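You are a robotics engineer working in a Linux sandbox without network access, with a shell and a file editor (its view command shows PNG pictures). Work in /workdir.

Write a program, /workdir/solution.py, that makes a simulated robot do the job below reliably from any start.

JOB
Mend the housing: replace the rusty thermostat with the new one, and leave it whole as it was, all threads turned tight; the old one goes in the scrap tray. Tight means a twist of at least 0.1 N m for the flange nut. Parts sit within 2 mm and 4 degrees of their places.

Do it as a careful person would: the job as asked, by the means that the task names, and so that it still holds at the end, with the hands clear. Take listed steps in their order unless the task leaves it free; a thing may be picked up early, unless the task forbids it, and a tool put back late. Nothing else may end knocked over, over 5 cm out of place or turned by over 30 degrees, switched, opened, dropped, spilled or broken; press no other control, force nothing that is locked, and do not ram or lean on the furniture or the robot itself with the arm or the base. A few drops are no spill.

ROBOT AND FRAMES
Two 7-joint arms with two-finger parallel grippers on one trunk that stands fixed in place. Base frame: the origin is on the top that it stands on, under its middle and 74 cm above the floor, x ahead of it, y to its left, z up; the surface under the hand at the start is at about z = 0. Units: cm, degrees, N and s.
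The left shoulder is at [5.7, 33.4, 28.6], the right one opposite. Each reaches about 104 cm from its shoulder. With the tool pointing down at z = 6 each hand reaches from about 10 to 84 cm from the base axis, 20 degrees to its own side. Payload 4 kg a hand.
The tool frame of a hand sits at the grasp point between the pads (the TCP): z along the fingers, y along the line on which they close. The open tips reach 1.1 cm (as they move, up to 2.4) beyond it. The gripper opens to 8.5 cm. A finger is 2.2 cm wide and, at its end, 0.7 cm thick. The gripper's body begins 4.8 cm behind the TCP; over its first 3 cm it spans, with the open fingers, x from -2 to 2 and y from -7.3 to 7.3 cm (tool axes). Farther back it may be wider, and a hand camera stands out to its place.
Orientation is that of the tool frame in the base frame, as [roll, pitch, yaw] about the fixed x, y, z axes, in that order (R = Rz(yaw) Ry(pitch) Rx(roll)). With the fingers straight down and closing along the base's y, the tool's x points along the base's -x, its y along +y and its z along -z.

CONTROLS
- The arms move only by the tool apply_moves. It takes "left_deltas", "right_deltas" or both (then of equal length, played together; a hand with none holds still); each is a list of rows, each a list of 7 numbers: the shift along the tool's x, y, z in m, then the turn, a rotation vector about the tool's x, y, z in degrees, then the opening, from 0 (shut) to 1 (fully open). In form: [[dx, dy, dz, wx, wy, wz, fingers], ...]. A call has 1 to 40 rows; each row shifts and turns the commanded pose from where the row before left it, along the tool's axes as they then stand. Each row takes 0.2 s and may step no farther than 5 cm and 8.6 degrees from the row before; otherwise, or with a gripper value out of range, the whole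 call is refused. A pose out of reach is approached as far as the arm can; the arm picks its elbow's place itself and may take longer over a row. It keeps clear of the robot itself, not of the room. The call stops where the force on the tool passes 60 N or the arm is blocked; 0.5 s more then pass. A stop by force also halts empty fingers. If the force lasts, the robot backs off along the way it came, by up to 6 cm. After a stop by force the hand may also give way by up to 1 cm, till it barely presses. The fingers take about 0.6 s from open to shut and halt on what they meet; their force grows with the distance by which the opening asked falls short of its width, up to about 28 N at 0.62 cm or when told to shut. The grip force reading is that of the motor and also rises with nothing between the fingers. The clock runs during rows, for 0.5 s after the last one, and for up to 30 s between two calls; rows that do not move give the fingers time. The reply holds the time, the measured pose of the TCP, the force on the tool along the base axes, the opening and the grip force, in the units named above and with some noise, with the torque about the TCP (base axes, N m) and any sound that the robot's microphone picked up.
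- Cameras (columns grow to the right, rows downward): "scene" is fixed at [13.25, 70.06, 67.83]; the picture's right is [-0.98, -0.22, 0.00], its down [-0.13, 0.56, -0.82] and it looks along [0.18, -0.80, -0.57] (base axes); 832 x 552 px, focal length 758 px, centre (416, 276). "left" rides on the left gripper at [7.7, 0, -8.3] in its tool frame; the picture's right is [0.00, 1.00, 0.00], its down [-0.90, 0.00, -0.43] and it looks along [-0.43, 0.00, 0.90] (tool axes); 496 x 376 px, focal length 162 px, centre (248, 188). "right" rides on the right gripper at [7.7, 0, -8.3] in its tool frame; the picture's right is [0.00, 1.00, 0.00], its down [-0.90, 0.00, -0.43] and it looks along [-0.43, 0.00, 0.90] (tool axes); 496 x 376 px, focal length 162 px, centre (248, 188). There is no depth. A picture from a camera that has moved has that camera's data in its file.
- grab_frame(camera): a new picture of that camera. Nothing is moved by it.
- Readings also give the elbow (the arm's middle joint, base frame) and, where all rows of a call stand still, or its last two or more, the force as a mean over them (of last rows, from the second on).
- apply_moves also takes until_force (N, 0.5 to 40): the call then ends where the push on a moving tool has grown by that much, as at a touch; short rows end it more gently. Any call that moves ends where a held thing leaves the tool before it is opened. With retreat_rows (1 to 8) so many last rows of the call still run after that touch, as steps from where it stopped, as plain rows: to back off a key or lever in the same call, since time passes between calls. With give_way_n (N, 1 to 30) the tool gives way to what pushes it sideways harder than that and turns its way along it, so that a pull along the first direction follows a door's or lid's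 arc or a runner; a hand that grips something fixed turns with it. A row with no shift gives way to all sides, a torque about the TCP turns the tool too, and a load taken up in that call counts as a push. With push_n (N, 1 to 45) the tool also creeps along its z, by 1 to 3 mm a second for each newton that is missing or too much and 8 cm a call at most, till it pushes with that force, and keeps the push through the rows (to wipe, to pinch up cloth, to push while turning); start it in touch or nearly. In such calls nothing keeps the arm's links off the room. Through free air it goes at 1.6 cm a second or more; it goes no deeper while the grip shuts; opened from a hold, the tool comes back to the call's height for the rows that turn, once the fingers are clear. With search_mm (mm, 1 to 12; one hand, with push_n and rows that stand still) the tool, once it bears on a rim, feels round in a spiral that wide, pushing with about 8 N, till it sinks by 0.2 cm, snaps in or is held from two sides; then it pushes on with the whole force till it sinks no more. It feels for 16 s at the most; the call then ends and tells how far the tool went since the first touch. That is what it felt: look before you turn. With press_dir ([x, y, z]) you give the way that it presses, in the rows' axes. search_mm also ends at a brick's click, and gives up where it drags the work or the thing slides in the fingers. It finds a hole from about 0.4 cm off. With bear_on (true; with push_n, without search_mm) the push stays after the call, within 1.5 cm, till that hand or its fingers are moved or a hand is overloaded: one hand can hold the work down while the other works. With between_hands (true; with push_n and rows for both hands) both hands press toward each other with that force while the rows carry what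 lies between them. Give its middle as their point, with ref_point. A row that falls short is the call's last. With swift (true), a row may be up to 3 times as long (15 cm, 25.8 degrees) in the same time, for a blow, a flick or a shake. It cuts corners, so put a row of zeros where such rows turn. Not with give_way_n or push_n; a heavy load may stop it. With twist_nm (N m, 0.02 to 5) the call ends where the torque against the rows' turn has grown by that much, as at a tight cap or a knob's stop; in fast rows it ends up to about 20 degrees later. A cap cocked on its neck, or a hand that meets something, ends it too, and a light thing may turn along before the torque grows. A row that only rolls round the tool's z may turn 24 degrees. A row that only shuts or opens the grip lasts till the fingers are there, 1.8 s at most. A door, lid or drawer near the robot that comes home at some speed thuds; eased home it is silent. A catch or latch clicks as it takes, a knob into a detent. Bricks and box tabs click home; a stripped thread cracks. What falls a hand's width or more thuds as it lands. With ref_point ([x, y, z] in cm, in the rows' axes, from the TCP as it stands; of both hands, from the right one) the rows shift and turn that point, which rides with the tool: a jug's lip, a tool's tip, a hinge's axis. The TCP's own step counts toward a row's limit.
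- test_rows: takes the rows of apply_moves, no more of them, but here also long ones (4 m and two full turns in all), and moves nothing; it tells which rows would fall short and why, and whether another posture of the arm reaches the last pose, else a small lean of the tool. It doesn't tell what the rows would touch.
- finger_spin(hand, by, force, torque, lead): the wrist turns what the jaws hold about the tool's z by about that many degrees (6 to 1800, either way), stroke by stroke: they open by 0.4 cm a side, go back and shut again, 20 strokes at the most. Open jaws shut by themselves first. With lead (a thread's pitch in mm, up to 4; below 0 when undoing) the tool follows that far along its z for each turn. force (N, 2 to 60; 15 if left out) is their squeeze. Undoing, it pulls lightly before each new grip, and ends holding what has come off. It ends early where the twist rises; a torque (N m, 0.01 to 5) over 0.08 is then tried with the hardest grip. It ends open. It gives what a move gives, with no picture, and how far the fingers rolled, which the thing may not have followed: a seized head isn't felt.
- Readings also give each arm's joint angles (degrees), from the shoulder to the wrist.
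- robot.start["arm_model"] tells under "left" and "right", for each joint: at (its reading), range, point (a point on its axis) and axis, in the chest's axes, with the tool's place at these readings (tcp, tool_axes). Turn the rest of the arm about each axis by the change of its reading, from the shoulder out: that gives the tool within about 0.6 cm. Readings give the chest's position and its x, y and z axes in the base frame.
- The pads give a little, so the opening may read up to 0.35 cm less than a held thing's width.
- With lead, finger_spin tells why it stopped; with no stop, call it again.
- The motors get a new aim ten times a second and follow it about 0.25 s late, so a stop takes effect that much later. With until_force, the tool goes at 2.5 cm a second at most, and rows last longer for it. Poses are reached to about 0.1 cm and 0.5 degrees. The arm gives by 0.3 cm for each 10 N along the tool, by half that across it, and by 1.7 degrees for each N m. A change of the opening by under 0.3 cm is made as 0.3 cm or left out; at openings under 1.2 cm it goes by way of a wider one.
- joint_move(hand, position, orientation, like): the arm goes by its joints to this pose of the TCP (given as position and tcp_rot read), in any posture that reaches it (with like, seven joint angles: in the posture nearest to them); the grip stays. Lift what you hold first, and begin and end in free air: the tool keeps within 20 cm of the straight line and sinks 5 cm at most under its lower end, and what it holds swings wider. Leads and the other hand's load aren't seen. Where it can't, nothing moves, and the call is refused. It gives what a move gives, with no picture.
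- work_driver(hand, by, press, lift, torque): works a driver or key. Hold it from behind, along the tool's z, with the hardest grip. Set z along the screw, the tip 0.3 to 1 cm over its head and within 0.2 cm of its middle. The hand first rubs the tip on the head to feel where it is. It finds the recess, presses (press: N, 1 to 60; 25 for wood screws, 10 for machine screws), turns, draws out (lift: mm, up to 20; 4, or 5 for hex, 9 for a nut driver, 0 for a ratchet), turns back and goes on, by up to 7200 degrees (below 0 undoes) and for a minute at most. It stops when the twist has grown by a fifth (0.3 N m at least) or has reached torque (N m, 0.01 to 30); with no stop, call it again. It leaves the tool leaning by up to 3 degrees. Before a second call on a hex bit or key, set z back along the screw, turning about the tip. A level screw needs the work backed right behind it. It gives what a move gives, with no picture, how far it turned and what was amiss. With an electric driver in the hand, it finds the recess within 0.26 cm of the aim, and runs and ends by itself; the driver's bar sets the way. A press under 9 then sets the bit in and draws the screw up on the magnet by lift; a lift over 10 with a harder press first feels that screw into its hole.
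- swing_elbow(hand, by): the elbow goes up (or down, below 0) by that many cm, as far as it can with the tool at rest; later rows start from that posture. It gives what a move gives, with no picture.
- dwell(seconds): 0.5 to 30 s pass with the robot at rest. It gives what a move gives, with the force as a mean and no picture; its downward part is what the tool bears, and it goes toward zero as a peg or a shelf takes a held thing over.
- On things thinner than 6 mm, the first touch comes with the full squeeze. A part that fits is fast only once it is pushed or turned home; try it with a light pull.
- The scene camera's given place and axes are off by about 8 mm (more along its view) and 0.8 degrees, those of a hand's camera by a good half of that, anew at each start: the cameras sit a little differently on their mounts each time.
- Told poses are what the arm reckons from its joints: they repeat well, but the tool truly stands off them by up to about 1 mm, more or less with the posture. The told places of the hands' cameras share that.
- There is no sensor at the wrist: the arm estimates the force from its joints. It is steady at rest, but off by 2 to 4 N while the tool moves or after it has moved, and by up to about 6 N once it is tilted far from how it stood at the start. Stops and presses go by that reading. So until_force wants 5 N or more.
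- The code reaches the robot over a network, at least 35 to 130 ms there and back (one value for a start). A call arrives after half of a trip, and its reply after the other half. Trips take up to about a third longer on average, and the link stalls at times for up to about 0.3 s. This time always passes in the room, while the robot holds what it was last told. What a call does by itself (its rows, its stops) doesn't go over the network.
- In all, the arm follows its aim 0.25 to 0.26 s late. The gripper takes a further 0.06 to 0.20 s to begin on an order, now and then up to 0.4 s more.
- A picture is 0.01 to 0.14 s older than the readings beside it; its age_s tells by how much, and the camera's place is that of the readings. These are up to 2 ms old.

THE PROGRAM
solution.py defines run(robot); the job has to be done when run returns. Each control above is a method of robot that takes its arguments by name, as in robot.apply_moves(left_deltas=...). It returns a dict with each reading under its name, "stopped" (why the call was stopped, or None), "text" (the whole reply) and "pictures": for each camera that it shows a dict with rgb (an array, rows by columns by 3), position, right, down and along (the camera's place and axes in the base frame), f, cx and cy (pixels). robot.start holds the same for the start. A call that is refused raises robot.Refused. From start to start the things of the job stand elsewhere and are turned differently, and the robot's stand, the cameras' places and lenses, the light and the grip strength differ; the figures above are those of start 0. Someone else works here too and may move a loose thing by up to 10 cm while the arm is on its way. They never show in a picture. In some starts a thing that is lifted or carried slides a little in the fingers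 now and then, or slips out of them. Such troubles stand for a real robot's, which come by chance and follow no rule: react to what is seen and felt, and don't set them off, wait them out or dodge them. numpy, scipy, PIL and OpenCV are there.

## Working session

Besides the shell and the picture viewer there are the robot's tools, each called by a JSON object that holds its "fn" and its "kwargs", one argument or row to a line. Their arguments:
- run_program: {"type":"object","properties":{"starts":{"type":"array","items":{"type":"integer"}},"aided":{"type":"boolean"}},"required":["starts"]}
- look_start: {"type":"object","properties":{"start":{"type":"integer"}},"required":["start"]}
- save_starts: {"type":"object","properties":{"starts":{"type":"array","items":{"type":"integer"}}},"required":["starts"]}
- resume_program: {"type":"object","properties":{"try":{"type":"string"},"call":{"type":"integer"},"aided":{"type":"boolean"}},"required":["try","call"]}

Start 0 reads:
clock: 0.0
left_position: [45.4, 29.94, 36.42]
left_tcp_rot: [-179.9, 0.0, -180.0]
left_force: [0.1, -0.1, 0.3]
left_wrist_torque: [0.02, 0.12, -0.01]
left_gripper_width: 8.52
left_grasp_force: 0.1
left_joint angles: [-38.2, 20.2, -61.2, 82.0, 17.6, 88.0, 157.9]
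left_elbow: [16.51, 42.4, 68.29]
right_position: [43.02, -16.07, 35.12]
right_tcp_rot: [179.9, 0.0, -179.9]
right_force: [-0.5, 0.3, 0.1]
right_wrist_torque: [-0.04, -0.02, 0.03]
right_gripper_width: 8.52
right_grasp_force: 0.1
right_joint angles: [-10.3, 19.0, -49.2, 82.3, 14.3, 85.1, 141.6]
right_elbow: [18.9, -36.11, 68.49]
chest position: [-0.0, -0.0, 28.56]
chest axes: [[1.0, 0.0, 0.0], [0.0, 1.0, 0.0], [0.0, 0.0, 1.0]]
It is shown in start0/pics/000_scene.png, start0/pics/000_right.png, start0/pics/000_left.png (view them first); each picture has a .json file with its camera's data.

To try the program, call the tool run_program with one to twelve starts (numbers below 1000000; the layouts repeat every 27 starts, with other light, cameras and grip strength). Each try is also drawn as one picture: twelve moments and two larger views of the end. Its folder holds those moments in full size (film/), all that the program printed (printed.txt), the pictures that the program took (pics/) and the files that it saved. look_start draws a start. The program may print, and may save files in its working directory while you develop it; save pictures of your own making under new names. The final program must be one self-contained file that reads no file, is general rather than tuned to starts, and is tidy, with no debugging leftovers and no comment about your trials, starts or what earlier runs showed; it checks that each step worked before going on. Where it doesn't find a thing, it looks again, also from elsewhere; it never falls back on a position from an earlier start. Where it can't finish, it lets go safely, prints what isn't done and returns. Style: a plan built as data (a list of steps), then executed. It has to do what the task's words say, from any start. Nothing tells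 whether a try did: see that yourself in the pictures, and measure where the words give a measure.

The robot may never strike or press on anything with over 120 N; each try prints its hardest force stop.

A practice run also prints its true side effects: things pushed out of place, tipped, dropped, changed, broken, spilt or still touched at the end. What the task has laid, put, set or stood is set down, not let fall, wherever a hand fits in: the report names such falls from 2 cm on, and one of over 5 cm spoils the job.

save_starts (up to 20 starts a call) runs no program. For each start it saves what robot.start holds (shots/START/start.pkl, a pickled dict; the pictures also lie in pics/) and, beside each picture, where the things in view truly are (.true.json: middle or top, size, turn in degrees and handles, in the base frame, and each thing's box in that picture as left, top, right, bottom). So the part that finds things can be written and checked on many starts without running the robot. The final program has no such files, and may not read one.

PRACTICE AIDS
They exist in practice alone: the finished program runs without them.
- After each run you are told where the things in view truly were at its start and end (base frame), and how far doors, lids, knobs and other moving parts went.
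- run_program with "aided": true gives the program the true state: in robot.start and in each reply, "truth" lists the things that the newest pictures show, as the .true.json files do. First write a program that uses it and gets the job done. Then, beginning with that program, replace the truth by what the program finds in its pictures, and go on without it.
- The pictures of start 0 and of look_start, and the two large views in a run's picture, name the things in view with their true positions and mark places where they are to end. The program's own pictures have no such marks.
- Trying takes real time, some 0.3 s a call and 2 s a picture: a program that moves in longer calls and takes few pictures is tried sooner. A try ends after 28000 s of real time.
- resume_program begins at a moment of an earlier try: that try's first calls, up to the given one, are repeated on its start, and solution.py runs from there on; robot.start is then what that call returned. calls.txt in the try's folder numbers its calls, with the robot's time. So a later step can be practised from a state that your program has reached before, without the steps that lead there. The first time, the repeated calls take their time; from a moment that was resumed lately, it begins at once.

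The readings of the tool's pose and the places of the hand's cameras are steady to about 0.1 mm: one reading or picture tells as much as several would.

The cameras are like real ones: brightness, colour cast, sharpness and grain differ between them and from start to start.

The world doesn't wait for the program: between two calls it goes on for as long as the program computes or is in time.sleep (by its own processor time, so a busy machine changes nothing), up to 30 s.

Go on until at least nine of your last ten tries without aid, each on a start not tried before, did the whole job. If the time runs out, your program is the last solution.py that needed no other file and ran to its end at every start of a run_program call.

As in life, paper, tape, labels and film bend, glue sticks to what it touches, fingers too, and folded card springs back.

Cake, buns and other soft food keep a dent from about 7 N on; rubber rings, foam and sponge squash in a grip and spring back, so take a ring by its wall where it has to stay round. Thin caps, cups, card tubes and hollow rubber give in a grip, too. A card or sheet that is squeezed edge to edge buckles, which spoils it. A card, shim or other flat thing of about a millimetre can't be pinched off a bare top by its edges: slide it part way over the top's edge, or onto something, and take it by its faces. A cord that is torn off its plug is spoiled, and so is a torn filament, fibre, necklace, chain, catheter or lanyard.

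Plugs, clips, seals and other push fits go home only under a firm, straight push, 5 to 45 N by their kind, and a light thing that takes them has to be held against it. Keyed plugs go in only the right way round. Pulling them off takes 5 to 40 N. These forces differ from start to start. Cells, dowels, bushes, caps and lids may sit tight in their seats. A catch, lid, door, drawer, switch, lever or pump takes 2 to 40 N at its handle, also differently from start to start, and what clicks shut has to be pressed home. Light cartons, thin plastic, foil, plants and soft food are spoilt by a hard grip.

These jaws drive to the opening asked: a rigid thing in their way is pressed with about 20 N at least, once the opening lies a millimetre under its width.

```bash
cd /workdir; ls -laR . | head -50; cat start0/pics/*.json; nproc; free -g; python3 -V
```

```text
.:
total 16
drwxr-xr-x  4 agent agent 4096 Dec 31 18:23 .
drwxr-xr-x 22 root  root  4096 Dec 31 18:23 ..
drwxr-xr-x  2 agent agent 4096 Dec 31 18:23 pics
drwxr-xr-x  3 agent agent 4096 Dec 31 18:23 start0

./pics:
total 8
drwxr-xr-x 2 agent agent 4096 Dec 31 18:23 .
drwxr-xr-x 4 agent agent 4096 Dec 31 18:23 ..

./start0:
total 12
drwxr-xr-x 3 agent agent 4096 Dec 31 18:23 .
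drwxr-xr-x 4 agent agent 4096 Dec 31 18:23 ..
drwxr-xr-x 2 agent agent 4096 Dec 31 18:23 pics

./start0/pics:
total 1348
drwxr-xr-x 2 agent agent   4096 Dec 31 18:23 .
drwxr-xr-x 3 agent agent   4096 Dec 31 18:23 ..
-rw-r--r-- 1 agent agent    194 Jan  1  1970 000_left.json
-rw-r--r-- 1 agent agent 311375 Jan  1  1970 000_left.png
-rw-r--r-- 1 agent agent    191 Jan  1  1970 000_right.json
-rw-r--r-- 1 agent agent 306976 Jan  1  1970 000_right.png
-rw-r--r-- 1 agent agent    194 Jan  1  1970 000_scene.json
-rw-r--r-- 1 agent agent 735520 Jan  1  1970 000_scene.png
{"position": [37.64, 29.93, 44.72], "right": [0.0007, 1.0, -0.0004], "down": [0.9031, -0.0005, 0.4295], "along": [0.4295, -0.0007, -0.9031], "f": 162.0, "cx": 248.0, "cy": 188.0, "age_s": 0.028}{"position": [35.36, -16.1, 43.34], "right": [-0.0004, 1.0, 0.0019], "down": [0.903, -0.0004, 0.4298], "along": [0.4298, 0.0019, -0.903], "f": 162.0, "cx": 248.0, "cy": 188.0, "age_s": 0.055}{"position": [13.25, 70.06, 67.83], "right": [-0.9758, -0.2186, 0.0], "down": [-0.1254, 0.5599, -0.819], "along": [0.179, -0.7992, -0.5738], "f": 758.3, "cx": 416.0, "cy": 276.0, "age_s": 0.097}2
               total        used        free      shared  buff/cache   available
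Mem:               3           0           3           0           0           3
Swap:              0           0           0
Python 3.13.15
```

View /workdir/start0/pics/000_scene.png

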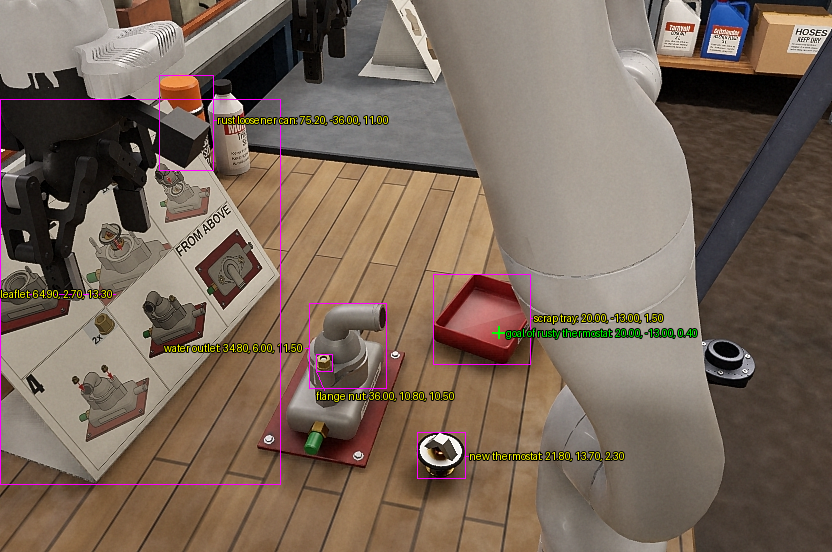

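View /workdir/start0/pics/000_right.png

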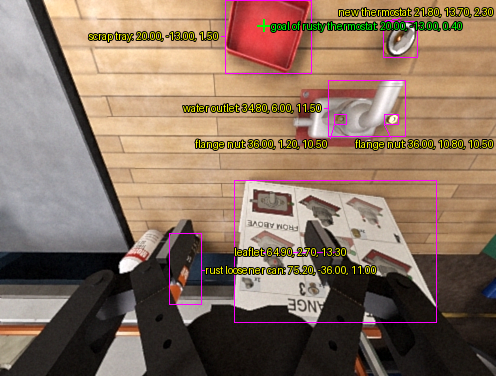

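View /workdir/start0/pics/000_left.png

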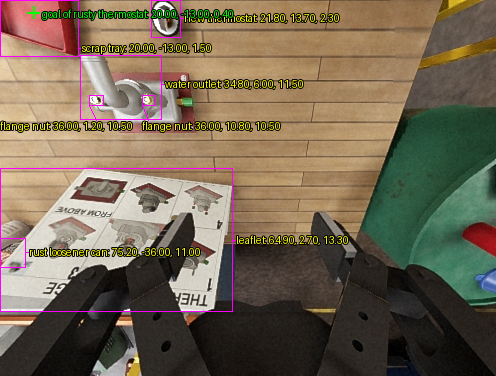

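{"fn": "save_starts", "kwargs": {
  "starts": [0,1,2,3,4,5,6,7,8,9,10,11,12,13,14,15,16,17,18,19]
}}

```text
shots/0: start.pkl, pics/000_scene.true.json, pics/000_right.true.json, pics/000_left.true.json
shots/1: start.pkl, pics/000_scene.true.json, pics/000_right.true.json, pics/000_left.true.json
shots/2: start.pkl, pics/000_scene.true.json, pics/000_right.true.json, pics/000_left.true.json
shots/3: start.pkl, pics/000_scene.true.json, pics/000_right.true.json, pics/000_left.true.json
shots/4: start.pkl, pics/000_scene.true.json, pics/000_right.true.json, pics/000_left.true.json
shots/5: start.pkl, pics/000_scene.true.json, pics/000_right.true.json, pics/000_left.true.json
shots/6: start.pkl, pics/000_scene.true.json, pics/000_right.true.json, pics/000_left.true.json
shots/7: start.pkl, pics/000_scene.true.json, pics/000_right.true.json, pics/000_left.true.json
shots/8: start.pkl, pics/000_scene.true.json, pics/000_right.true.json, pics/000_left.true.json
shots/9: start.pkl, pics/000_scene.true.json, pics/000_right.true.json, pics/000_left.true.json
shots/10: start.pkl, pics/000_scene.true.json, pics/000_right.true.json, pics/000_left.true.json
shots/11: start.pkl, pics/000_scene.true.json, pics/000_right.true.json, pics/000_left.true.json
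shots/12: start.pkl, pics/000_scene.true.json, pics/000_right.true.json, pics/000_left.true.json
shots/13: start.pkl, pics/000_scene.true.json, pics/000_right.true.json, pics/000_left.true.json
shots/14: start.pkl, pics/000_scene.true.json, pics/000_right.true.json, pics/000_left.true.json
shots/15: start.pkl, pics/000_scene.true.json, pics/000_right.true.json, pics/000_left.true.json
shots/16: start.pkl, pics/000_scene.true.json, pics/000_right.true.json, pics/000_left.true.json
shots/17: start.pkl, pics/000_scene.true.json, pics/000_right.true.json, pics/000_left.true.json
shots/18: start.pkl, pics/000_scene.true.json, pics/000_right.true.json, pics/000_left.true.json
shots/19: start.pkl, pics/000_scene.true.json, pics/000_right.true.json, pics/000_left.true.json
```

{"fn": "look_start", "kwargs": {
  "start": 1
}}

```text
clock: 0.0
left_position: [48.46, 43.24, 33.96]
left_tcp_rot: [180.0, 0.1, 179.9]
left_force: [-0.2, 0.0, -0.1]
left_wrist_torque: [0.02, 0.02, 0.0]
left_gripper_width: 8.53
left_grasp_force: 0.1
left_joint angles: [14.2, 19.2, 40.4, 81.0, -12.4, 84.2, -154.1]
left_elbow: [20.01, 30.2, 68.18]
right_position: [37.58, 1.9, 31.12]
right_tcp_rot: [179.9, 0.0, -180.0]
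right_force: [0.0, 0.0, 0.0]
right_wrist_torque: [0.0, 0.0, -0.01]
right_gripper_width: 8.53
right_grasp_force: 0.1
right_joint angles: [48.0, 22.4, 0.5, 77.5, -0.2, 80.1, 132.5]
right_elbow: [17.09, -21.39, 67.49]
chest position: [-0.0, -0.0, 28.58]
chest axes: [[1.0, -0.0002, 0.0], [0.0002, 1.0, 0.0], [0.0, 0.0, 1.0]]
pictures: runs/002_start1/pics/000_scene.png, runs/002_start1/pics/000_right.png, runs/002_start1/pics/000_left.png
```

{"fn": "save_starts", "kwargs": {
  "starts": [20,21,22,23,24,25,26]
}}

```text
shots/20: start.pkl, pics/000_scene.true.json, pics/000_right.true.json, pics/000_left.true.json
shots/21: start.pkl, pics/000_scene.true.json, pics/000_right.true.json, pics/000_left.true.json
shots/22: start.pkl, pics/000_scene.true.json, pics/000_right.true.json, pics/000_left.true.json
shots/23: start.pkl, pics/000_scene.true.json, pics/000_right.true.json, pics/000_left.true.json
shots/24: start.pkl, pics/000_scene.true.json, pics/000_right.true.json, pics/000_left.true.json
shots/25: start.pkl, pics/000_scene.true.json, pics/000_right.true.json, pics/000_left.true.json
shots/26: start.pkl, pics/000_scene.true.json, pics/000_right.true.json, pics/000_left.true.json
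```

```bash
cd /workdir; ls shots/0 shots/0/pics; cat shots/0/pics/*.true.json; python3 -c "
import pickle
s=pickle.load(open('shots/0/start.pkl','rb'))
for k,v in s.items():
    if k!='pictures': print(k,repr(v))
print(s['pictures'].keys(), s['pictures']['scene'].keys())
"
```

```text
shots/0:
pics
start.pkl

shots/0/pics:
000_left.json
000_left.png
000_left.true.json
000_right.json
000_right.png
000_right.true.json
000_scene.json
000_scene.png
000_scene.true.json
{"time_s": 0.0, "things": [{"name": "new thermostat", "centre": [21.8, 13.7, 2.3], "size": [5.4, 5.4, 4.6], "yaw": 158.0, "tilt": 0, "foot_top_z": [0.0, 4.6], "box": [151, 0, 180, 37]}, {"name": "water outlet", "centre": [34.8, 6.0, 11.5], "size": [11.8, 9.3, 8.1], "yaw": -90.0, "tilt": 0, "foot_top_z": [7.5, 15.6], "box": [80, 55, 161, 119]}, {"name": "flange nut", "centre": [36.0, 10.8, 10.5], "size": [1.7, 1.7, 1.1], "yaw": -90.0, "tilt": 0, "foot_top_z": [9.9, 11.0], "box": [142, 95, 154, 105]}, {"name": "flange nut", "centre": [36.0, 1.2, 10.5], "size": [1.7, 1.7, 1.1], "yaw": -90.0, "tilt": 0, "foot_top_z": [9.9, 11.0], "box": [89, 95, 103, 105]}, {"name": "scrap tray", "top": [20.0, -13.0, 0.4], "size": [13.0, 10.0], "yaw": -105.0}, {"name": "leaflet", "centre": [64.9, 2.7, 13.3], "size": [42.0, 19.3, 26.5], "yaw": -98.0, "tilt": 0, "foot_top_z": [0.0, 26.5], "box": [0, 168, 232, 311]}, {"name": "scrap tray", "centre": [20.0, -13.0, 1.5], "size": [14.0, 11.0, 3.0], "yaw": -105.0, "tilt": 0, "foot_top_z": [0.0, 3.0], "box": [0, 0, 78, 56]}, {"name": "rust loosener can", "centre": [75.2, -36.0, 11.0], "size": [6.6, 6.6, 22.0], "yaw": -95.0, "tilt": 0, "foot_top_z": [0.0, 22.0], "box": [0, 238, 25, 267]}]}{"time_s": 0.0, "things": [{"name": "new thermostat", "centre": [21.8, 13.7, 2.3], "size": [5.4, 5.4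, 4.6], "yaw": 158.0, "tilt": 0, "foot_top_z": [0.0, 4.6], "box": [383, 21, 417, 57]}, {"name": "water outlet", "centre": [34.8, 6.0, 11.5], "size": [11.8, 9.3, 8.1], "yaw": -90.0, "tilt": 0, "foot_top_z": [7.5, 15.6], "box": [328, 80, 405, 136]}, {"name": "flange nut", "centre": [36.0, 10.8, 10.5], "size": [1.7, 1.7, 1.1], "yaw": -90.0, "tilt": 0, "foot_top_z": [9.9, 11.0], "box": [384, 114, 398, 124]}, {"name": "flange nut", "centre": [36.0, 1.2, 10.5], "size": [1.7, 1.7, 1.1], "yaw": -90.0, "tilt": 0, "foot_top_z": [9.9, 11.0], "box": [334, 114, 346, 124]}, {"name": "scrap tray", "top": [20.0, -13.0, 0.4], "size": [13.0, 10.0], "yaw": -105.0}, {"name": "leaflet", "centre": [64.9, 2.7, 13.3], "size": [42.0, 19.3, 26.5], "yaw": -98.0, "tilt": 0, "foot_top_z": [0.0, 26.5], "box": [234, 180, 436, 322]}, {"name": "scrap tray", "centre": [20.0, -13.0, 1.5], "size": [14.0, 11.0, 3.0], "yaw": -105.0, "tilt": 0, "foot_top_z": [0.0, 3.0], "box": [225, 0, 311, 73]}, {"name": "rust loosener can", "centre": [75.2, -36.0, 11.0], "size": [6.6, 6.6, 22.0], "yaw": -95.0, "tilt": 0, "foot_top_z": [0.0, 22.0], "box": [169, 233, 201, 304]}]}{"time_s": 0.0, "things": [{"name": "new thermostat", "centre": [21.8, 13.7, 2.3], "size": [5.4, 5.4, 4.6], "yaw": 158.0, "tilt": 0, "foot_top_z": [0.0, 4.6], "box": [417, 432, 465, 478]}, {"name": "water outlet", "centre": [34.8, 6.0, 11.5], "size": [11.8, 9.3, 8.1], "yaw": -90.0, "tilt": 0, "foot_top_z": [7.5, 15.6], "box": [309, 303, 386, 388]}, {"name": "flange nut", "centre": [36.0, 10.8, 10.5], "size": [1.7, 1.7, 1.1], "yaw": -90.0, "tilt": 0, "foot_top_z": [9.9, 11.0], "box": [316, 354, 332, 371]}, {"name": "flange nut", "centre": [36.0, 1.2, 10.5], "size": [1.7, 1.7, 1.1], "yaw": -90.0, "tilt": 0, "foot_top_z": [9.9, 11.0]}, {"name": "scrap tray",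 "top": [20.0, -13.0, 0.4], "size": [13.0, 10.0], "yaw": -105.0}, {"name": "leaflet", "centre": [64.9, 2.7, 13.3], "size": [42.0, 19.3, 26.5], "yaw": -98.0, "tilt": 0, "foot_top_z": [0.0, 26.5], "box": [0, 99, 280, 484]}, {"name": "scrap tray", "centre": [20.0, -13.0, 1.5], "size": [14.0, 11.0, 3.0], "yaw": -105.0, "tilt": 0, "foot_top_z": [0.0, 3.0], "box": [433, 274, 530, 364]}, {"name": "rust loosener can", "centre": [75.2, -36.0, 11.0], "size": [6.6, 6.6, 22.0], "yaw": -95.0, "tilt": 0, "foot_top_z": [0.0, 22.0], "box": [159, 75, 213, 170]}]}stopped None
text 'clock: 0.0\nleft_position: [45.4, 29.94, 36.42]\nleft_tcp_rot: [-179.9, 0.0, -180.0]\nleft_force: [0.1, -0.1, 0.3]\nleft_wrist_torque: [0.02, 0.12, -0.01]\nleft_gripper_width: 8.52\nleft_grasp_force: 0.1\nleft_joint angles: [-38.2, 20.2, -61.2, 82.0, 17.6, 88.0, 157.9]\nleft_elbow: [16.51, 42.4, 68.29]\nright_position: [43.02, -16.07, 35.12]\nright_tcp_rot: [179.9, 0.0, -179.9]\nright_force: [-0.5, 0.3, 0.1]\nright_wrist_torque: [-0.04, -0.02, 0.03]\nright_gripper_width: 8.52\nright_grasp_force: 0.1\nright_joint angles: [-10.3, 19.0, -49.2, 82.3, 14.3, 85.1, 141.6]\nright_elbow: [18.9, -36.11, 68.49]\nchest position: [-0.0, -0.0, 28.56]\nchest axes: [[1.0, 0.0, 0.0], [0.0, 1.0, 0.0], [0.0, 0.0, 1.0]]'
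clock 0.0
left_position [45.4, 29.94, 36.42]
left_tcp_rot [-179.9, 0.0, -180.0]
left_force [0.1, -0.1, 0.3]
left_wrist_torque [0.02, 0.12, -0.01]
left_gripper_width 8.52
left_grasp_force 0.1
left_joint angles [-38.2, 20.2, -61.2, 82.0, 17.6, 88.0, 157.9]
left_elbow [16.51, 42.4, 68.29]
right_position [43.02, -16.07, 35.12]
right_tcp_rot [179.9, 0.0, -179.9]
right_force [-0.5, 0.3, 0.1]
right_wrist_torque [-0.04, -0.02, 0.03]
right_gripper_width 8.52
right_grasp_force 0.1
right_joint angles [-10.3, 19.0, -49.2, 82.3, 14.3, 85.1, 141.6]
right_elbow [18.9, -36.11, 68.49]
chest position [-0.0, -0.0, 28.56]
chest axes [[1.0, 0.0, 0.0], [0.0, 1.0, 0.0], [0.0, 0.0, 1.0]]
arm_model {'left': {'at': [-38.21, 20.25, -61.24, 81.96, 17.62, 88.02, 157.9], 'range': [[-175.0, 175.0], [-126.0, 126.0], [-175.0, 175.0], [2.0, 145.0], [-175.0, 175.0], [-117.0, 117.0], [-175.0, 175.0]], 'point': [[6.0, 33.0, -12.83], [5.67, 33.42, 0.0], [10.99, 38.43, 19.74], [16.49, 42.37, 39.67], [35.57, 33.97, 39.16], [45.38, 29.98, 38.81], [45.38, 29.94, 22.06]], 'axis': [[0.0, 0.0, -1.0], [-0.6186, 0.7857, 0.0], [0.2719, 0.2141, 0.9382], [0.3486, 0.8868, -0.3034], [0.9262, -0.3756, -0.0337], [0.3758, 0.9267, -0.0008], [0.0005, -0.0011, -1.0]], 'slides': [False, False, False, False, False, False, False], 'tcp': [45.39, 29.93, 7.86], 'tool_axes': [[-1.0, -0.0005, -0.0005], [-0.0005, 1.0, -0.0011], [0.0005, -0.0011, -1.0]]}, 'right': {'at': [-10.32, 18.97, -49.15, 82.26, 14.25, 85.15, 141.61], 'range': [[-175.0, 175.0], [-126.0, 126.0], [-175.0, 175.0], [2.0, 145.0], [-175.0, 175.0], [-117.0, 117.0], [-175.0, 175.0]], 'point': [[6.0, -33.0, -12.83], [5.9, -33.53, 0.0], [12.52, -35.38, 19.9], [18.87, -36.11, 39.95], [34.76, -22.7, 38.37], [43.02, -16.13, 37.49], [43.02, -16.09, 20.75]], 'axis': [[0.0, 0.0,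 1.0], [0.1791, 0.9838, 0.0], [-0.3198, 0.0582, -0.9457], [-0.5866, 0.7716, 0.2459], [-0.7804, -0.6198, 0.0833], [-0.6219, 0.7831, 0.0006], [-0.0007, -0.0013, 1.0]], 'slides': [False, False, False, False, False, False, False], 'tcp': [43.03, -16.07, 6.54], 'tool_axes': [[-1.0, -0.0011, -0.0007], [-0.0011, 1.0, 0.0013], [0.0007, 0.0013, -1.0]]}}
dict_keys(['scene', 'right', 'left']) dict_keys(['position', 'right', 'down', 'along', 'f', 'cx', 'cy', 'age_s', 'rgb'])
```

View /workdir/runs/002_start1/pics/000_scene.png

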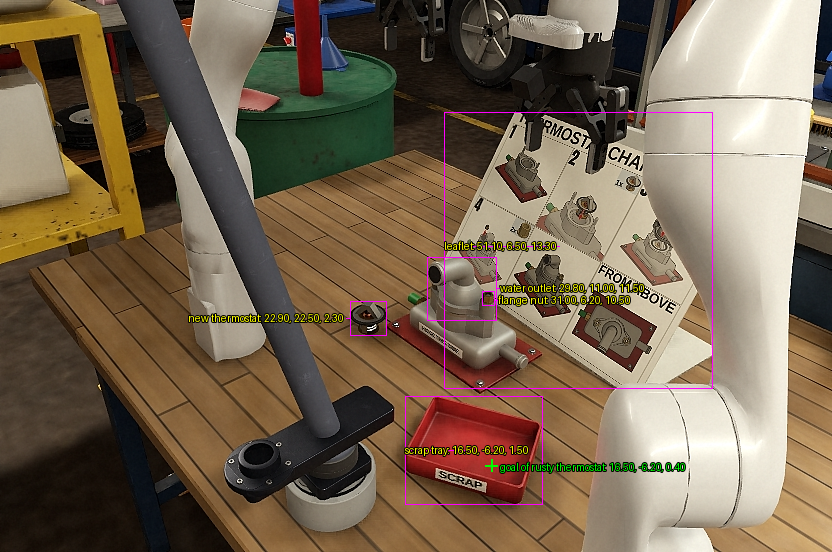

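```bash
cd /workdir; cat > tab.py <<'E'
import json,pickle,glob
for s in range(27):
    d={}
    for c in ['scene','left','right']:
        for t in json.load(open(f'shots/{s}/pics/000_{c}.true.json'))['things']:
            if 'centre' in t:
                d.setdefault(t['name'],set()).add((tuple(t['centre']),t['yaw'],tuple(t['size'])))
    st=pickle.load(open(f'shots/{s}/start.pkl','rb'))
    print(s,'L',st['left_position'],'R',st['right_position'],'cam',st['pictures']['scene']['position'], [round(st['pictures'][c]['f']) for c in st['pictures']], st['arm_model']['left']['point'][0], st['arm_model']['right']['point'][0])
    for k,v in d.items(): print('    ',k,sorted(v))
E
python3 tab.py
```

```text
0 L [45.4, 29.94, 36.42] R [43.02, -16.07, 35.12] cam [13.25 70.06 67.83] [758, 162, 162] [6.0, 33.0, -12.83] [6.0, -33.0, -12.83]
     new thermostat [((21.8, 13.7, 2.3), 158.0, (5.4, 5.4, 4.6))]
     water outlet [((34.8, 6.0, 11.5), -90.0, (11.8, 9.3, 8.1))]
     flange nut [((36.0, 1.2, 10.5), -90.0, (1.7, 1.7, 1.1)), ((36.0, 10.8, 10.5), -90.0, (1.7, 1.7, 1.1))]
     leaflet [((64.9, 2.7, 13.3), -98.0, (42.0, 19.3, 26.5))]
     scrap tray [((20.0, -13.0, 1.5), -105.0, (14.0, 11.0, 3.0))]
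     rust loosener can [((75.2, -36.0, 11.0), -95.0, (6.6, 6.6, 22.0))]
1 L [48.46, 43.24, 33.96] R [37.58, 1.9, 31.12] cam [-28.45 -44.46  61.49] [695, 162, 162] [6.0, 33.0, -12.83] [6.0, -33.0, -12.83]
     new thermostat [((22.9, 22.5, 2.3), 118.0, (5.4, 5.4, 4.6))]
     water outlet [((29.8, 11.0, 11.5), -90.0, (11.8, 9.3, 8.1))]
     flange nut [((31.0, 6.2, 10.5), -90.0, (1.7, 1.7, 1.1)), ((31.0, 15.8, 10.5), -90.0, (1.7, 1.7, 1.1))]
     leaflet [((51.1, 6.5, 13.3), -95.0, (42.0, 19.3, 26.5))]
     scrap tray [((16.5, -6.2, 1.5), -62.0, (14.0, 11.0, 3.0))]
2 L [34.0, 16.04, 41.24] R [34.71, -14.46, 38.35] cam [-31.75  32.78  71.58] [678, 162, 162] [6.0, 33.0, -12.83] [6.0, -33.0, -12.83]
     new thermostat [((14.3, 18.4, 2.3), 171.0, (5.4, 5.4, 4.6))]
     water outlet [((24.8, 1.0, 11.5), -90.0, (11.8, 9.3, 8.1))]
     flange nut [((26.0, -3.8, 10.5), -90.0, (1.7, 1.7, 1.1)), ((26.0, 5.8, 10.5), -90.0, (1.7, 1.7, 1.1))]
     leaflet [((52.0, 11.0, 13.3), -71.0, (42.0, 19.3, 26.5))]
     scrap tray [((22.4, -27.3, 1.5), -111.0, (14.0, 11.0, 3.0))]
3 L [30.73, 21.64, 41.4] R [36.13, -10.45, 38.83] cam [23.06 73.8  66.06] [690, 162, 162] [6.0, 33.0, -12.83] [6.0, -33.0, -12.83]
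     new thermostat [((13.8, 24.1, 2.3), 107.0, (5.4, 5.4, 4.6))]
     water outlet [((34.8, 6.0, 11.5), -90.0, (11.8, 9.3, 8.1))]
     flange nut [((36.0, 1.2, 10.5), -90.0, (1.7, 1.7, 1.1)), ((36.0, 10.8, 10.5), -90.0, (1.7, 1.7, 1.1))]
     scrap tray [((20.6, -17.3, 1.5), -56.0, (14.0, 11.0, 3.0))]
     leaflet [((59.4, 6.5, 13.3), -99.0, (42.0, 19.3, 26.5))]
4 L [34.76, 14.39, 39.27] R [43.43, -15.12, 35.22] cam [16.36 59.02 77.11] [758, 162, 162] [6.0, 33.0, -12.83] [6.0, -33.0, -12.83]
     new thermostat [((29.6, 13.2, 2.3), 149.0, (5.4, 5.4, 4.6))]
     water outlet [((34.8, -4.0, 11.5), -90.0, (11.8, 9.3, 8.1))]
     flange nut [((36.0, -8.8, 10.5), -90.0, (1.7, 1.7, 1.1)), ((36.0, 0.8, 10.5), -90.0, (1.7, 1.7, 1.1))]
     leaflet [((64.1, 0.0, 13.3), -96.0, (42.0, 19.3, 26.5))]
     scrap tray [((19.7, 0.3, 1.5), 97.0, (14.0, 11.0, 3.0))]
5 L [48.04, 54.26, 33.32] R [37.53, -3.52, 31.11] cam [ -7.69 -35.05  82.12] [628, 162, 162] [6.0, 33.0, -12.83] [6.0, -33.0, -12.83]
     new thermostat [((23.5, 21.6, 2.3), -115.0, (5.4, 5.4, 4.6))]
     water outlet [((29.8, 11.0, 11.5), -90.0, (11.8, 9.3, 8.1))]
     flange nut [((31.0, 6.2, 10.5), -90.0, (1.7, 1.7, 1.1)), ((31.0, 15.8, 10.5), -90.0, (1.7, 1.7, 1.1))]
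     leaflet [((60.5, 10.6, 13.3), -76.0, (42.0, 19.3, 26.5))]
     scrap tray [((15.7, 4.2, 1.5), 142.0, (14.0, 11.0, 3.0))]
6 L [35.23, 13.24, 38.97] R [35.26, -13.13, 38.89] cam [-1.93 -2.04 95.3 ] [749, 162, 162] [6.0, 33.0, -12.83] [6.0, -33.0, -12.83]
     new thermostat [((27.6, 16.7, 2.3), -65.0, (5.4, 5.4, 4.6))]
     water outlet [((34.8, 1.0, 11.5), -90.0, (11.8, 9.3, 8.1))]
     flange nut [((36.0, -3.8, 10.5), -90.0, (1.7, 1.7, 1.1)), ((36.0, 5.8, 10.5), -90.0, (1.7, 1.7, 1.1))]
     leaflet [((55.6, -12.7, 13.3), -96.0, (42.0, 19.3, 26.5))]
     scrap tray [((25.2, -12.8, 1.5), -74.0, (14.0, 11.0, 3.0))]
7 L [48.97, 39.16, 34.45] R [37.62, 1.04, 33.3] cam [  6.9  -68.47  34.34] [736, 162, 162] [6.0, 33.0, -12.83] [6.0, -33.0, -12.83]
     new thermostat [((30.4, 31.2, 2.3), -151.0, (5.4, 5.4, 4.6))]
     water outlet [((29.8, 11.0, 11.5), -90.0, (11.8, 9.3, 8.1))]
     flange nut [((31.0, 6.2, 10.5), -90.0, (1.7, 1.7, 1.1)), ((31.0, 15.8, 10.5), -90.0, (1.7, 1.7, 1.1))]
     scrap tray [((36.0, -9.9, 1.5), -127.0, (14.0, 11.0, 3.0))]
     leaflet [((59.2, 17.7, 13.3), -88.0, (42.0, 19.3, 26.5))]
8 L [32.0, 19.67, 42.37] R [45.85, -3.64, 36.27] cam [ 5.29 48.21 76.99] [758, 162, 162] [6.0, 33.0, -12.83] [6.0, -33.0, -12.83]
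     new thermostat [((45.7, 20.6, 2.3), 33.0, (5.4, 5.4, 4.6))]
     water outlet [((34.8, 11.0, 11.5), -90.0, (11.8, 9.3, 8.1))]
     flange nut [((36.0, 6.2, 10.5), -90.0, (1.7, 1.7, 1.1)), ((36.0, 15.8, 10.5), -90.0, (1.7, 1.7, 1.1))]
     leaflet [((63.9, -2.1, 13.3), -90.0, (42.0, 19.3, 26.5))]
     scrap tray [((38.9, -15.2, 1.5), -86.0, (14.0, 11.0, 3.0))]
9 L [33.06, 31.96, 41.18] R [37.57, 1.67, 34.89] cam [  0.48  14.34 104.23] [758, 162, 162] [6.0, 33.0, -12.83] [6.0, -33.0, -12.83]
     new thermostat [((27.9, 15.4, 2.3), 175.0, (5.4, 5.4, 4.6))]
     water outlet [((34.8, 16.0, 11.5), -90.0, (11.8, 9.3, 8.1))]
     flange nut [((36.0, 11.2, 10.5), -90.0, (1.7, 1.7, 1.1)), ((36.0, 20.8, 10.5), -90.0, (1.7, 1.7, 1.1))]
     scrap tray [((17.2, -1.7, 1.5), -70.0, (14.0, 11.0, 3.0))]
     leaflet [((65.6, 22.5, 13.3), -90.0, (42.0, 19.3, 26.5))]
10 L [31.13, 33.82, 43.78] R [45.9, -2.02, 36.88] cam [ 3.69 77.31 62.14] [709, 162, 162] [6.0, 33.0, -12.83] [6.0, -33.0, -12.83]
     new thermostat [((17.2, 29.0, 2.3), 18.0, (5.4, 5.4, 4.6))]
     water outlet [((24.8, 11.0, 11.5), -90.0, (11.8, 9.3, 8.1))]
     flange nut [((26.0, 6.2, 10.5), -90.0, (1.7, 1.7, 1.1)), ((26.0, 15.8, 10.5), -90.0, (1.7, 1.7, 1.1))]
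     leaflet [((54.2, -1.3, 13.3), -93.0, (42.0, 19.3, 26.5))]
     scrap tray [((29.5, -16.9, 1.5), -115.0, (14.0, 11.0, 3.0))]
     rust loosener can [((65.2, -31.0, 11.0), -95.0, (6.6, 6.6, 22.0))]
11 L [36.45, 27.95, 38.59] R [36.43, -9.3, 34.33] cam [-23.24  44.96  70.4 ] [706, 162, 162] [6.0, 33.0, -12.83] [6.0, -33.0, -12.83]
     new thermostat [((20.4, 22.7, 2.3), -152.0, (5.4, 5.4, 4.6))]
     water outlet [((34.8, 6.0, 11.5), -90.0, (11.8, 9.3, 8.1))]
     flange nut [((36.0, 1.2, 10.5), -90.0, (1.7, 1.7, 1.1)), ((36.0, 10.8, 10.5), -90.0, (1.7, 1.7, 1.1))]
     leaflet [((58.6, 0.9, 13.3), -89.0, (42.0, 19.3, 26.5))]
     scrap tray [((19.6, -15.5, 1.5), -58.0, (14.0, 11.0, 3.0))]
12 L [35.6, 29.07, 37.09] R [36.24, -10.02, 41.12] cam [-1.79 44.52 86.71] [758, 162, 162] [6.0, 33.0, -12.83] [6.0, -33.0, -12.83]
     new thermostat [((24.2, 10.9, 2.3), -38.0, (5.4, 5.4, 4.6))]
     water outlet [((34.8, 11.0, 11.5), -90.0, (11.8, 9.3, 8.1))]
     flange nut [((36.0, 6.2, 10.5), -90.0, (1.7, 1.7, 1.1)), ((36.0, 15.8, 10.5), -90.0, (1.7, 1.7, 1.1))]
     scrap tray [((39.7, -16.0, 1.5), -58.0, (14.0, 11.0, 3.0))]
     leaflet [((63.3, 5.2, 13.3), -86.0, (42.0, 19.3, 26.5))]
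13 L [30.05, 22.63, 42.58] R [36.67, -8.33, 42.38] cam [-13.91 -38.94  91.04] [734, 162, 162] [6.0, 33.0, -12.83] [6.0, -33.0, -12.83]
     new thermostat [((11.6, 13.3, 2.3), -141.0, (5.4, 5.4, 4.6))]
     water outlet [((34.8, 6.0, 11.5), -90.0, (11.8, 9.3, 8.1))]
     flange nut [((36.0, 1.2, 10.5), -90.0, (1.7, 1.7, 1.1)), ((36.0, 10.8, 10.5), -90.0, (1.7, 1.7, 1.1))]
     scrap tray [((21.3, -10.7, 1.5), -103.0, (14.0, 11.0, 3.0))]
14 L [42.22, 46.31, 36.03] R [45.94, -2.68, 38.19] cam [-18.2  -15.26  84.53] [698, 162, 162] [6.0, 33.0, -12.83] [6.0, -33.0, -12.83]
     new thermostat [((26.1, 28.1, 2.3), 94.0, (5.4, 5.4, 4.6))]
     water outlet [((34.8, 16.0, 11.5), -90.0, (11.8, 9.3, 8.1))]
     flange nut [((36.0, 11.2, 10.5), -90.0, (1.7, 1.7, 1.1)), ((36.0, 20.8, 10.5), -90.0, (1.7, 1.7, 1.1))]
     leaflet [((54.3, 6.9, 13.3), -99.0, (42.0, 19.3, 26.5))]
     scrap tray [((30.7, -6.1, 1.5), -69.0, (14.0, 11.0, 3.0))]
15 L [42.65, 41.48, 33.2] R [37.59, -2.02, 31.09] cam [-0.94 66.46 74.86] [758, 162, 162] [6.0, 33.0, -12.83] [6.0, -33.0, -12.83]
     new thermostat [((31.9, 33.1, 2.3), 15.0, (5.4, 5.4, 4.6))]
     water outlet [((34.8, 16.0, 11.5), -90.0, (11.8, 9.3, 8.1))]
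     flange nut [((36.0, 11.2, 10.5), -90.0, (1.7, 1.7, 1.1)), ((36.0, 20.8, 10.5), -90.0, (1.7, 1.7, 1.1))]
     scrap tray [((38.6, -9.6, 1.5), -62.0, (14.0, 11.0, 3.0))]
     leaflet [((63.6, 5.3, 13.3), -91.0, (42.0, 19.3, 26.5))]
16 L [42.81, 45.8, 40.57] R [37.46, -2.98, 39.6] cam [-10.8   70.65  65.5 ] [758, 162, 162] [6.0, 33.0, -12.83] [6.0, -33.0, -12.83]
     new thermostat [((39.9, 27.7, 2.3), -159.0, (5.4, 5.4, 4.6))]
     water outlet [((34.8, 16.0, 11.5), -90.0, (11.8, 9.3, 8.1))]
     flange nut [((36.0, 11.2, 10.5), -90.0, (1.7, 1.7, 1.1)), ((36.0, 20.8, 10.5), -90.0, (1.7, 1.7, 1.1))]
     scrap tray [((39.4, -6.7, 1.5), -90.0, (14.0, 11.0, 3.0))]
     leaflet [((60.4, 27.3, 13.3), -83.0, (42.0, 19.3, 26.5))]
17 L [32.9, 18.26, 40.37] R [35.69, -11.67, 41.81] cam [-12.32 -37.05  87.13] [758, 162, 162] [6.0, 33.0, -12.83] [6.0, -33.0, -12.83]
     new thermostat [((20.8, 2.6, 2.3), -99.0, (5.4, 5.4, 4.6))]
     water outlet [((34.8, 6.0, 11.5), -90.0, (11.8, 9.3, 8.1))]
     flange nut [((36.0, 1.2, 10.5), -90.0, (1.7, 1.7, 1.1)), ((36.0, 10.8, 10.5), -90.0, (1.7, 1.7, 1.1))]
     leaflet [((57.4, 16.0, 13.3), -91.0, (42.0, 19.3, 26.5))]
     scrap tray [((34.0, -14.6, 1.5), -117.0, (14.0, 11.0, 3.0))]
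18 L [40.52, 59.58, 36.41] R [45.3, 7.79, 31.09] cam [-17.82 -10.28  82.41] [673, 162, 162] [6.0, 33.0, -12.83] [6.0, -33.0, -12.83]
     new thermostat [((28.4, 41.7, 2.3), -122.0, (5.4, 5.4, 4.6))]
     water outlet [((29.8, 16.0, 11.5), -90.0, (11.8, 9.3, 8.1))]
     flange nut [((31.0, 11.2, 10.5), -90.0, (1.7, 1.7, 1.1)), ((31.0, 20.8, 10.5), -90.0, (1.7, 1.7, 1.1))]
     leaflet [((53.9, 28.7, 13.3), -106.0, (42.0, 19.3, 26.5))]
19 L [39.15, 24.08, 33.42] R [36.91, -7.41, 35.36] cam [-14.46  32.03  84.17] [758, 162, 162] [6.0, 33.0, -12.83] [6.0, -33.0, -12.83]
     new thermostat [((39.3, 20.1, 2.3), -49.0, (5.4, 5.4, 4.6))]
     water outlet [((29.8, 6.0, 11.5), -90.0, (11.8, 9.3, 8.1))]
     flange nut [((31.0, 1.2, 10.5), -90.0, (1.7, 1.7, 1.1)), ((31.0, 10.8, 10.5), -90.0, (1.7, 1.7, 1.1))]
     leaflet [((60.2, 0.0, 13.3), -81.0, (42.0, 19.3, 26.5))]
     scrap tray [((21.7, -13.2, 1.5), -57.0, (14.0, 11.0, 3.0))]
20 L [42.81, 16.73, 34.12] R [34.96, -13.84, 38.43] cam [-30.21  36.44  68.68] [712, 162, 162] [6.0, 33.0, -12.83] [6.0, -33.0, -12.83]
     new thermostat [((15.7, 14.8, 2.3), -160.0, (5.4, 5.4, 4.6))]
     water outlet [((34.8, 1.0, 11.5), -90.0, (11.8, 9.3, 8.1))]
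     flange nut [((36.0, -3.8, 10.5), -90.0, (1.7, 1.7, 1.1)), ((36.0, 5.8, 10.5), -90.0, (1.7, 1.7, 1.1))]
     leaflet [((64.8, -0.7, 13.3), -82.0, (42.0, 19.3, 26.5))]
     scrap tray [((40.6, -18.2, 1.5), -60.0, (14.0, 11.0, 3.0))]
21 L [42.16, 46.34, 36.68] R [45.95, 1.09, 37.97] cam [-4.5  15.34 98.8 ] [721, 162, 162] [6.0, 33.0, -12.83] [6.0, -33.0, -12.83]
     new thermostat [((33.9, 37.2, 2.3), 30.0, (5.4, 5.4, 4.6))]
     water outlet [((34.8, 16.0, 11.5), -90.0, (11.8, 9.3, 8.1))]
     flange nut [((36.0, 11.2, 10.5), -90.0, (1.7, 1.7, 1.1)), ((36.0, 20.8, 10.5), -90.0, (1.7, 1.7, 1.1))]
     leaflet [((63.4, 7.3, 13.3), -87.0, (42.0, 19.3, 26.5))]
     scrap tray [((27.4, -0.8, 1.5), -101.0, (14.0, 11.0, 3.0))]
22 L [35.15, 13.35, 40.74] R [34.67, -14.43, 40.83] cam [19.97 52.86 73.32] [758, 162, 162] [6.0, 33.0, -12.83] [6.0, -33.0, -12.83]
     new thermostat [((24.1, 3.0, 2.3), -51.0, (5.4, 5.4, 4.6))]
     water outlet [((34.8, 1.0, 11.5), -90.0, (11.8, 9.3, 8.1))]
     flange nut [((36.0, -3.8, 10.5), -90.0, (1.7, 1.7, 1.1)), ((36.0, 5.8, 10.5), -90.0, (1.7, 1.7, 1.1))]
     leaflet [((59.9, -12.1, 13.3), -98.0, (42.0, 19.3, 26.5))]
     scrap tray [((20.6, -14.1, 1.5), -54.0, (14.0, 11.0, 3.0))]
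23 L [35.46, 12.63, 38.25] R [35.13, -13.48, 41.4] cam [ 8.42 61.02 83.8 ] [758, 162, 162] [6.0, 33.0, -12.83] [6.0, -33.0, -12.83]
     new thermostat [((20.6, 5.3, 2.3), 137.0, (5.4, 5.4, 4.6))]
     water outlet [((34.8, 1.0, 11.5), -90.0, (11.8, 9.3, 8.1))]
     flange nut [((36.0, -3.8, 10.5), -90.0, (1.7, 1.7, 1.1)), ((36.0, 5.8, 10.5), -90.0, (1.7, 1.7, 1.1))]
     leaflet [((62.0, 13.2, 13.3), -105.0, (42.0, 19.3, 26.5))]
     scrap tray [((39.1, -25.4, 1.5), -126.0, (14.0, 11.0, 3.0))]
24 L [34.3, 15.43, 40.25] R [43.6, -14.61, 33.97] cam [-13.16  36.73  79.57] [758, 162, 162] [6.0, 33.0, -12.83] [6.0, -33.0, -12.83]
     new thermostat [((29.1, 15.2, 2.3), -126.0, (5.4, 5.4, 4.6))]
     water outlet [((29.8, 1.0, 11.5), -90.0, (11.8, 9.3, 8.1))]
     flange nut [((31.0, -3.8, 10.5), -90.0, (1.7, 1.7, 1.1)), ((31.0, 5.8, 10.5), -90.0, (1.7, 1.7, 1.1))]
     leaflet [((59.3, -4.8, 13.3), -84.0, (42.0, 19.3, 26.5))]
     scrap tray [((20.5, -18.3, 1.5), -50.0, (14.0, 11.0, 3.0))]
     rust loosener can [((70.2, -41.0, 11.0), -95.0, (6.6, 6.6, 22.0))]
25 L [35.6, 12.21, 39.17] R [41.32, -20.21, 34.9] cam [  8.33 -73.36  58.21] [671, 162, 162] [6.0, 33.0, -12.83] [6.0, -33.0, -12.83]
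     new thermostat [((24.6, 15.9, 2.3), -135.0, (5.4, 5.4, 4.6))]
     water outlet [((29.8, 1.0, 11.5), -90.0, (11.8, 9.3, 8.1))]
     flange nut [((31.0, -3.8, 10.5), -90.0, (1.7, 1.7, 1.1)), ((31.0, 5.8, 10.5), -90.0, (1.7, 1.7, 1.1))]
     leaflet [((53.3, 7.8, 13.3), -81.0, (42.0, 19.3, 26.5))]
     scrap tray [((19.9, -20.2, 1.5), -113.0, (14.0, 11.0, 3.0))]
     rust loosener can [((70.2, -41.0, 11.0), -95.0, (6.6, 6.6, 22.0))]
26 L [33.04, 18.05, 37.89] R [34.69, -14.49, 43.92] cam [ -0.45   3.87 105.4 ] [758, 162, 162] [6.0, 33.0, -12.83] [6.0, -33.0, -12.83]
     new thermostat [((22.4, 0.8, 2.3), 98.0, (5.4, 5.4, 4.6))]
     water outlet [((34.8, 6.0, 11.5), -90.0, (11.8, 9.3, 8.1))]
     flange nut [((36.0, 1.2, 10.5), -90.0, (1.7, 1.7, 1.1)), ((36.0, 10.8, 10.5), -90.0, (1.7, 1.7, 1.1))]
     leaflet [((53.1, 17.3, 13.3), -84.0, (42.0, 19.3, 26.5))]
     scrap tray [((41.3, -15.9, 1.5), -93.0, (14.0, 11.0, 3.0))]
```

```bash
cd /workdir; mkdir -p dev; cat > dev/mont.py <<'E'
import pickle,numpy as np,cv2
for cam,n,sz in [('scene',9,(624,414))]:
    for k in range(3):
        ims=[]
        for s in range(k*9,k*9+9):
            st=pickle.load(open(f'shots/{s}/start.pkl','rb'))
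            im=cv2.resize(st['pictures'][cam]['rgb'],sz,interpolation=cv2.INTER_AREA)[:,:,::-1].copy()
            cv2.putText(im,str(s),(5,25),0,0.9,(0,255,255),2)
            ims.append(im)
        cv2.imwrite(f'dev/m_{cam}_{k}.png',np.vstack([np.hstack(ims[i*3:i*3+3]) for i in range(3)]))
E
python3 dev/mont.py
```

```text
(no output)
```

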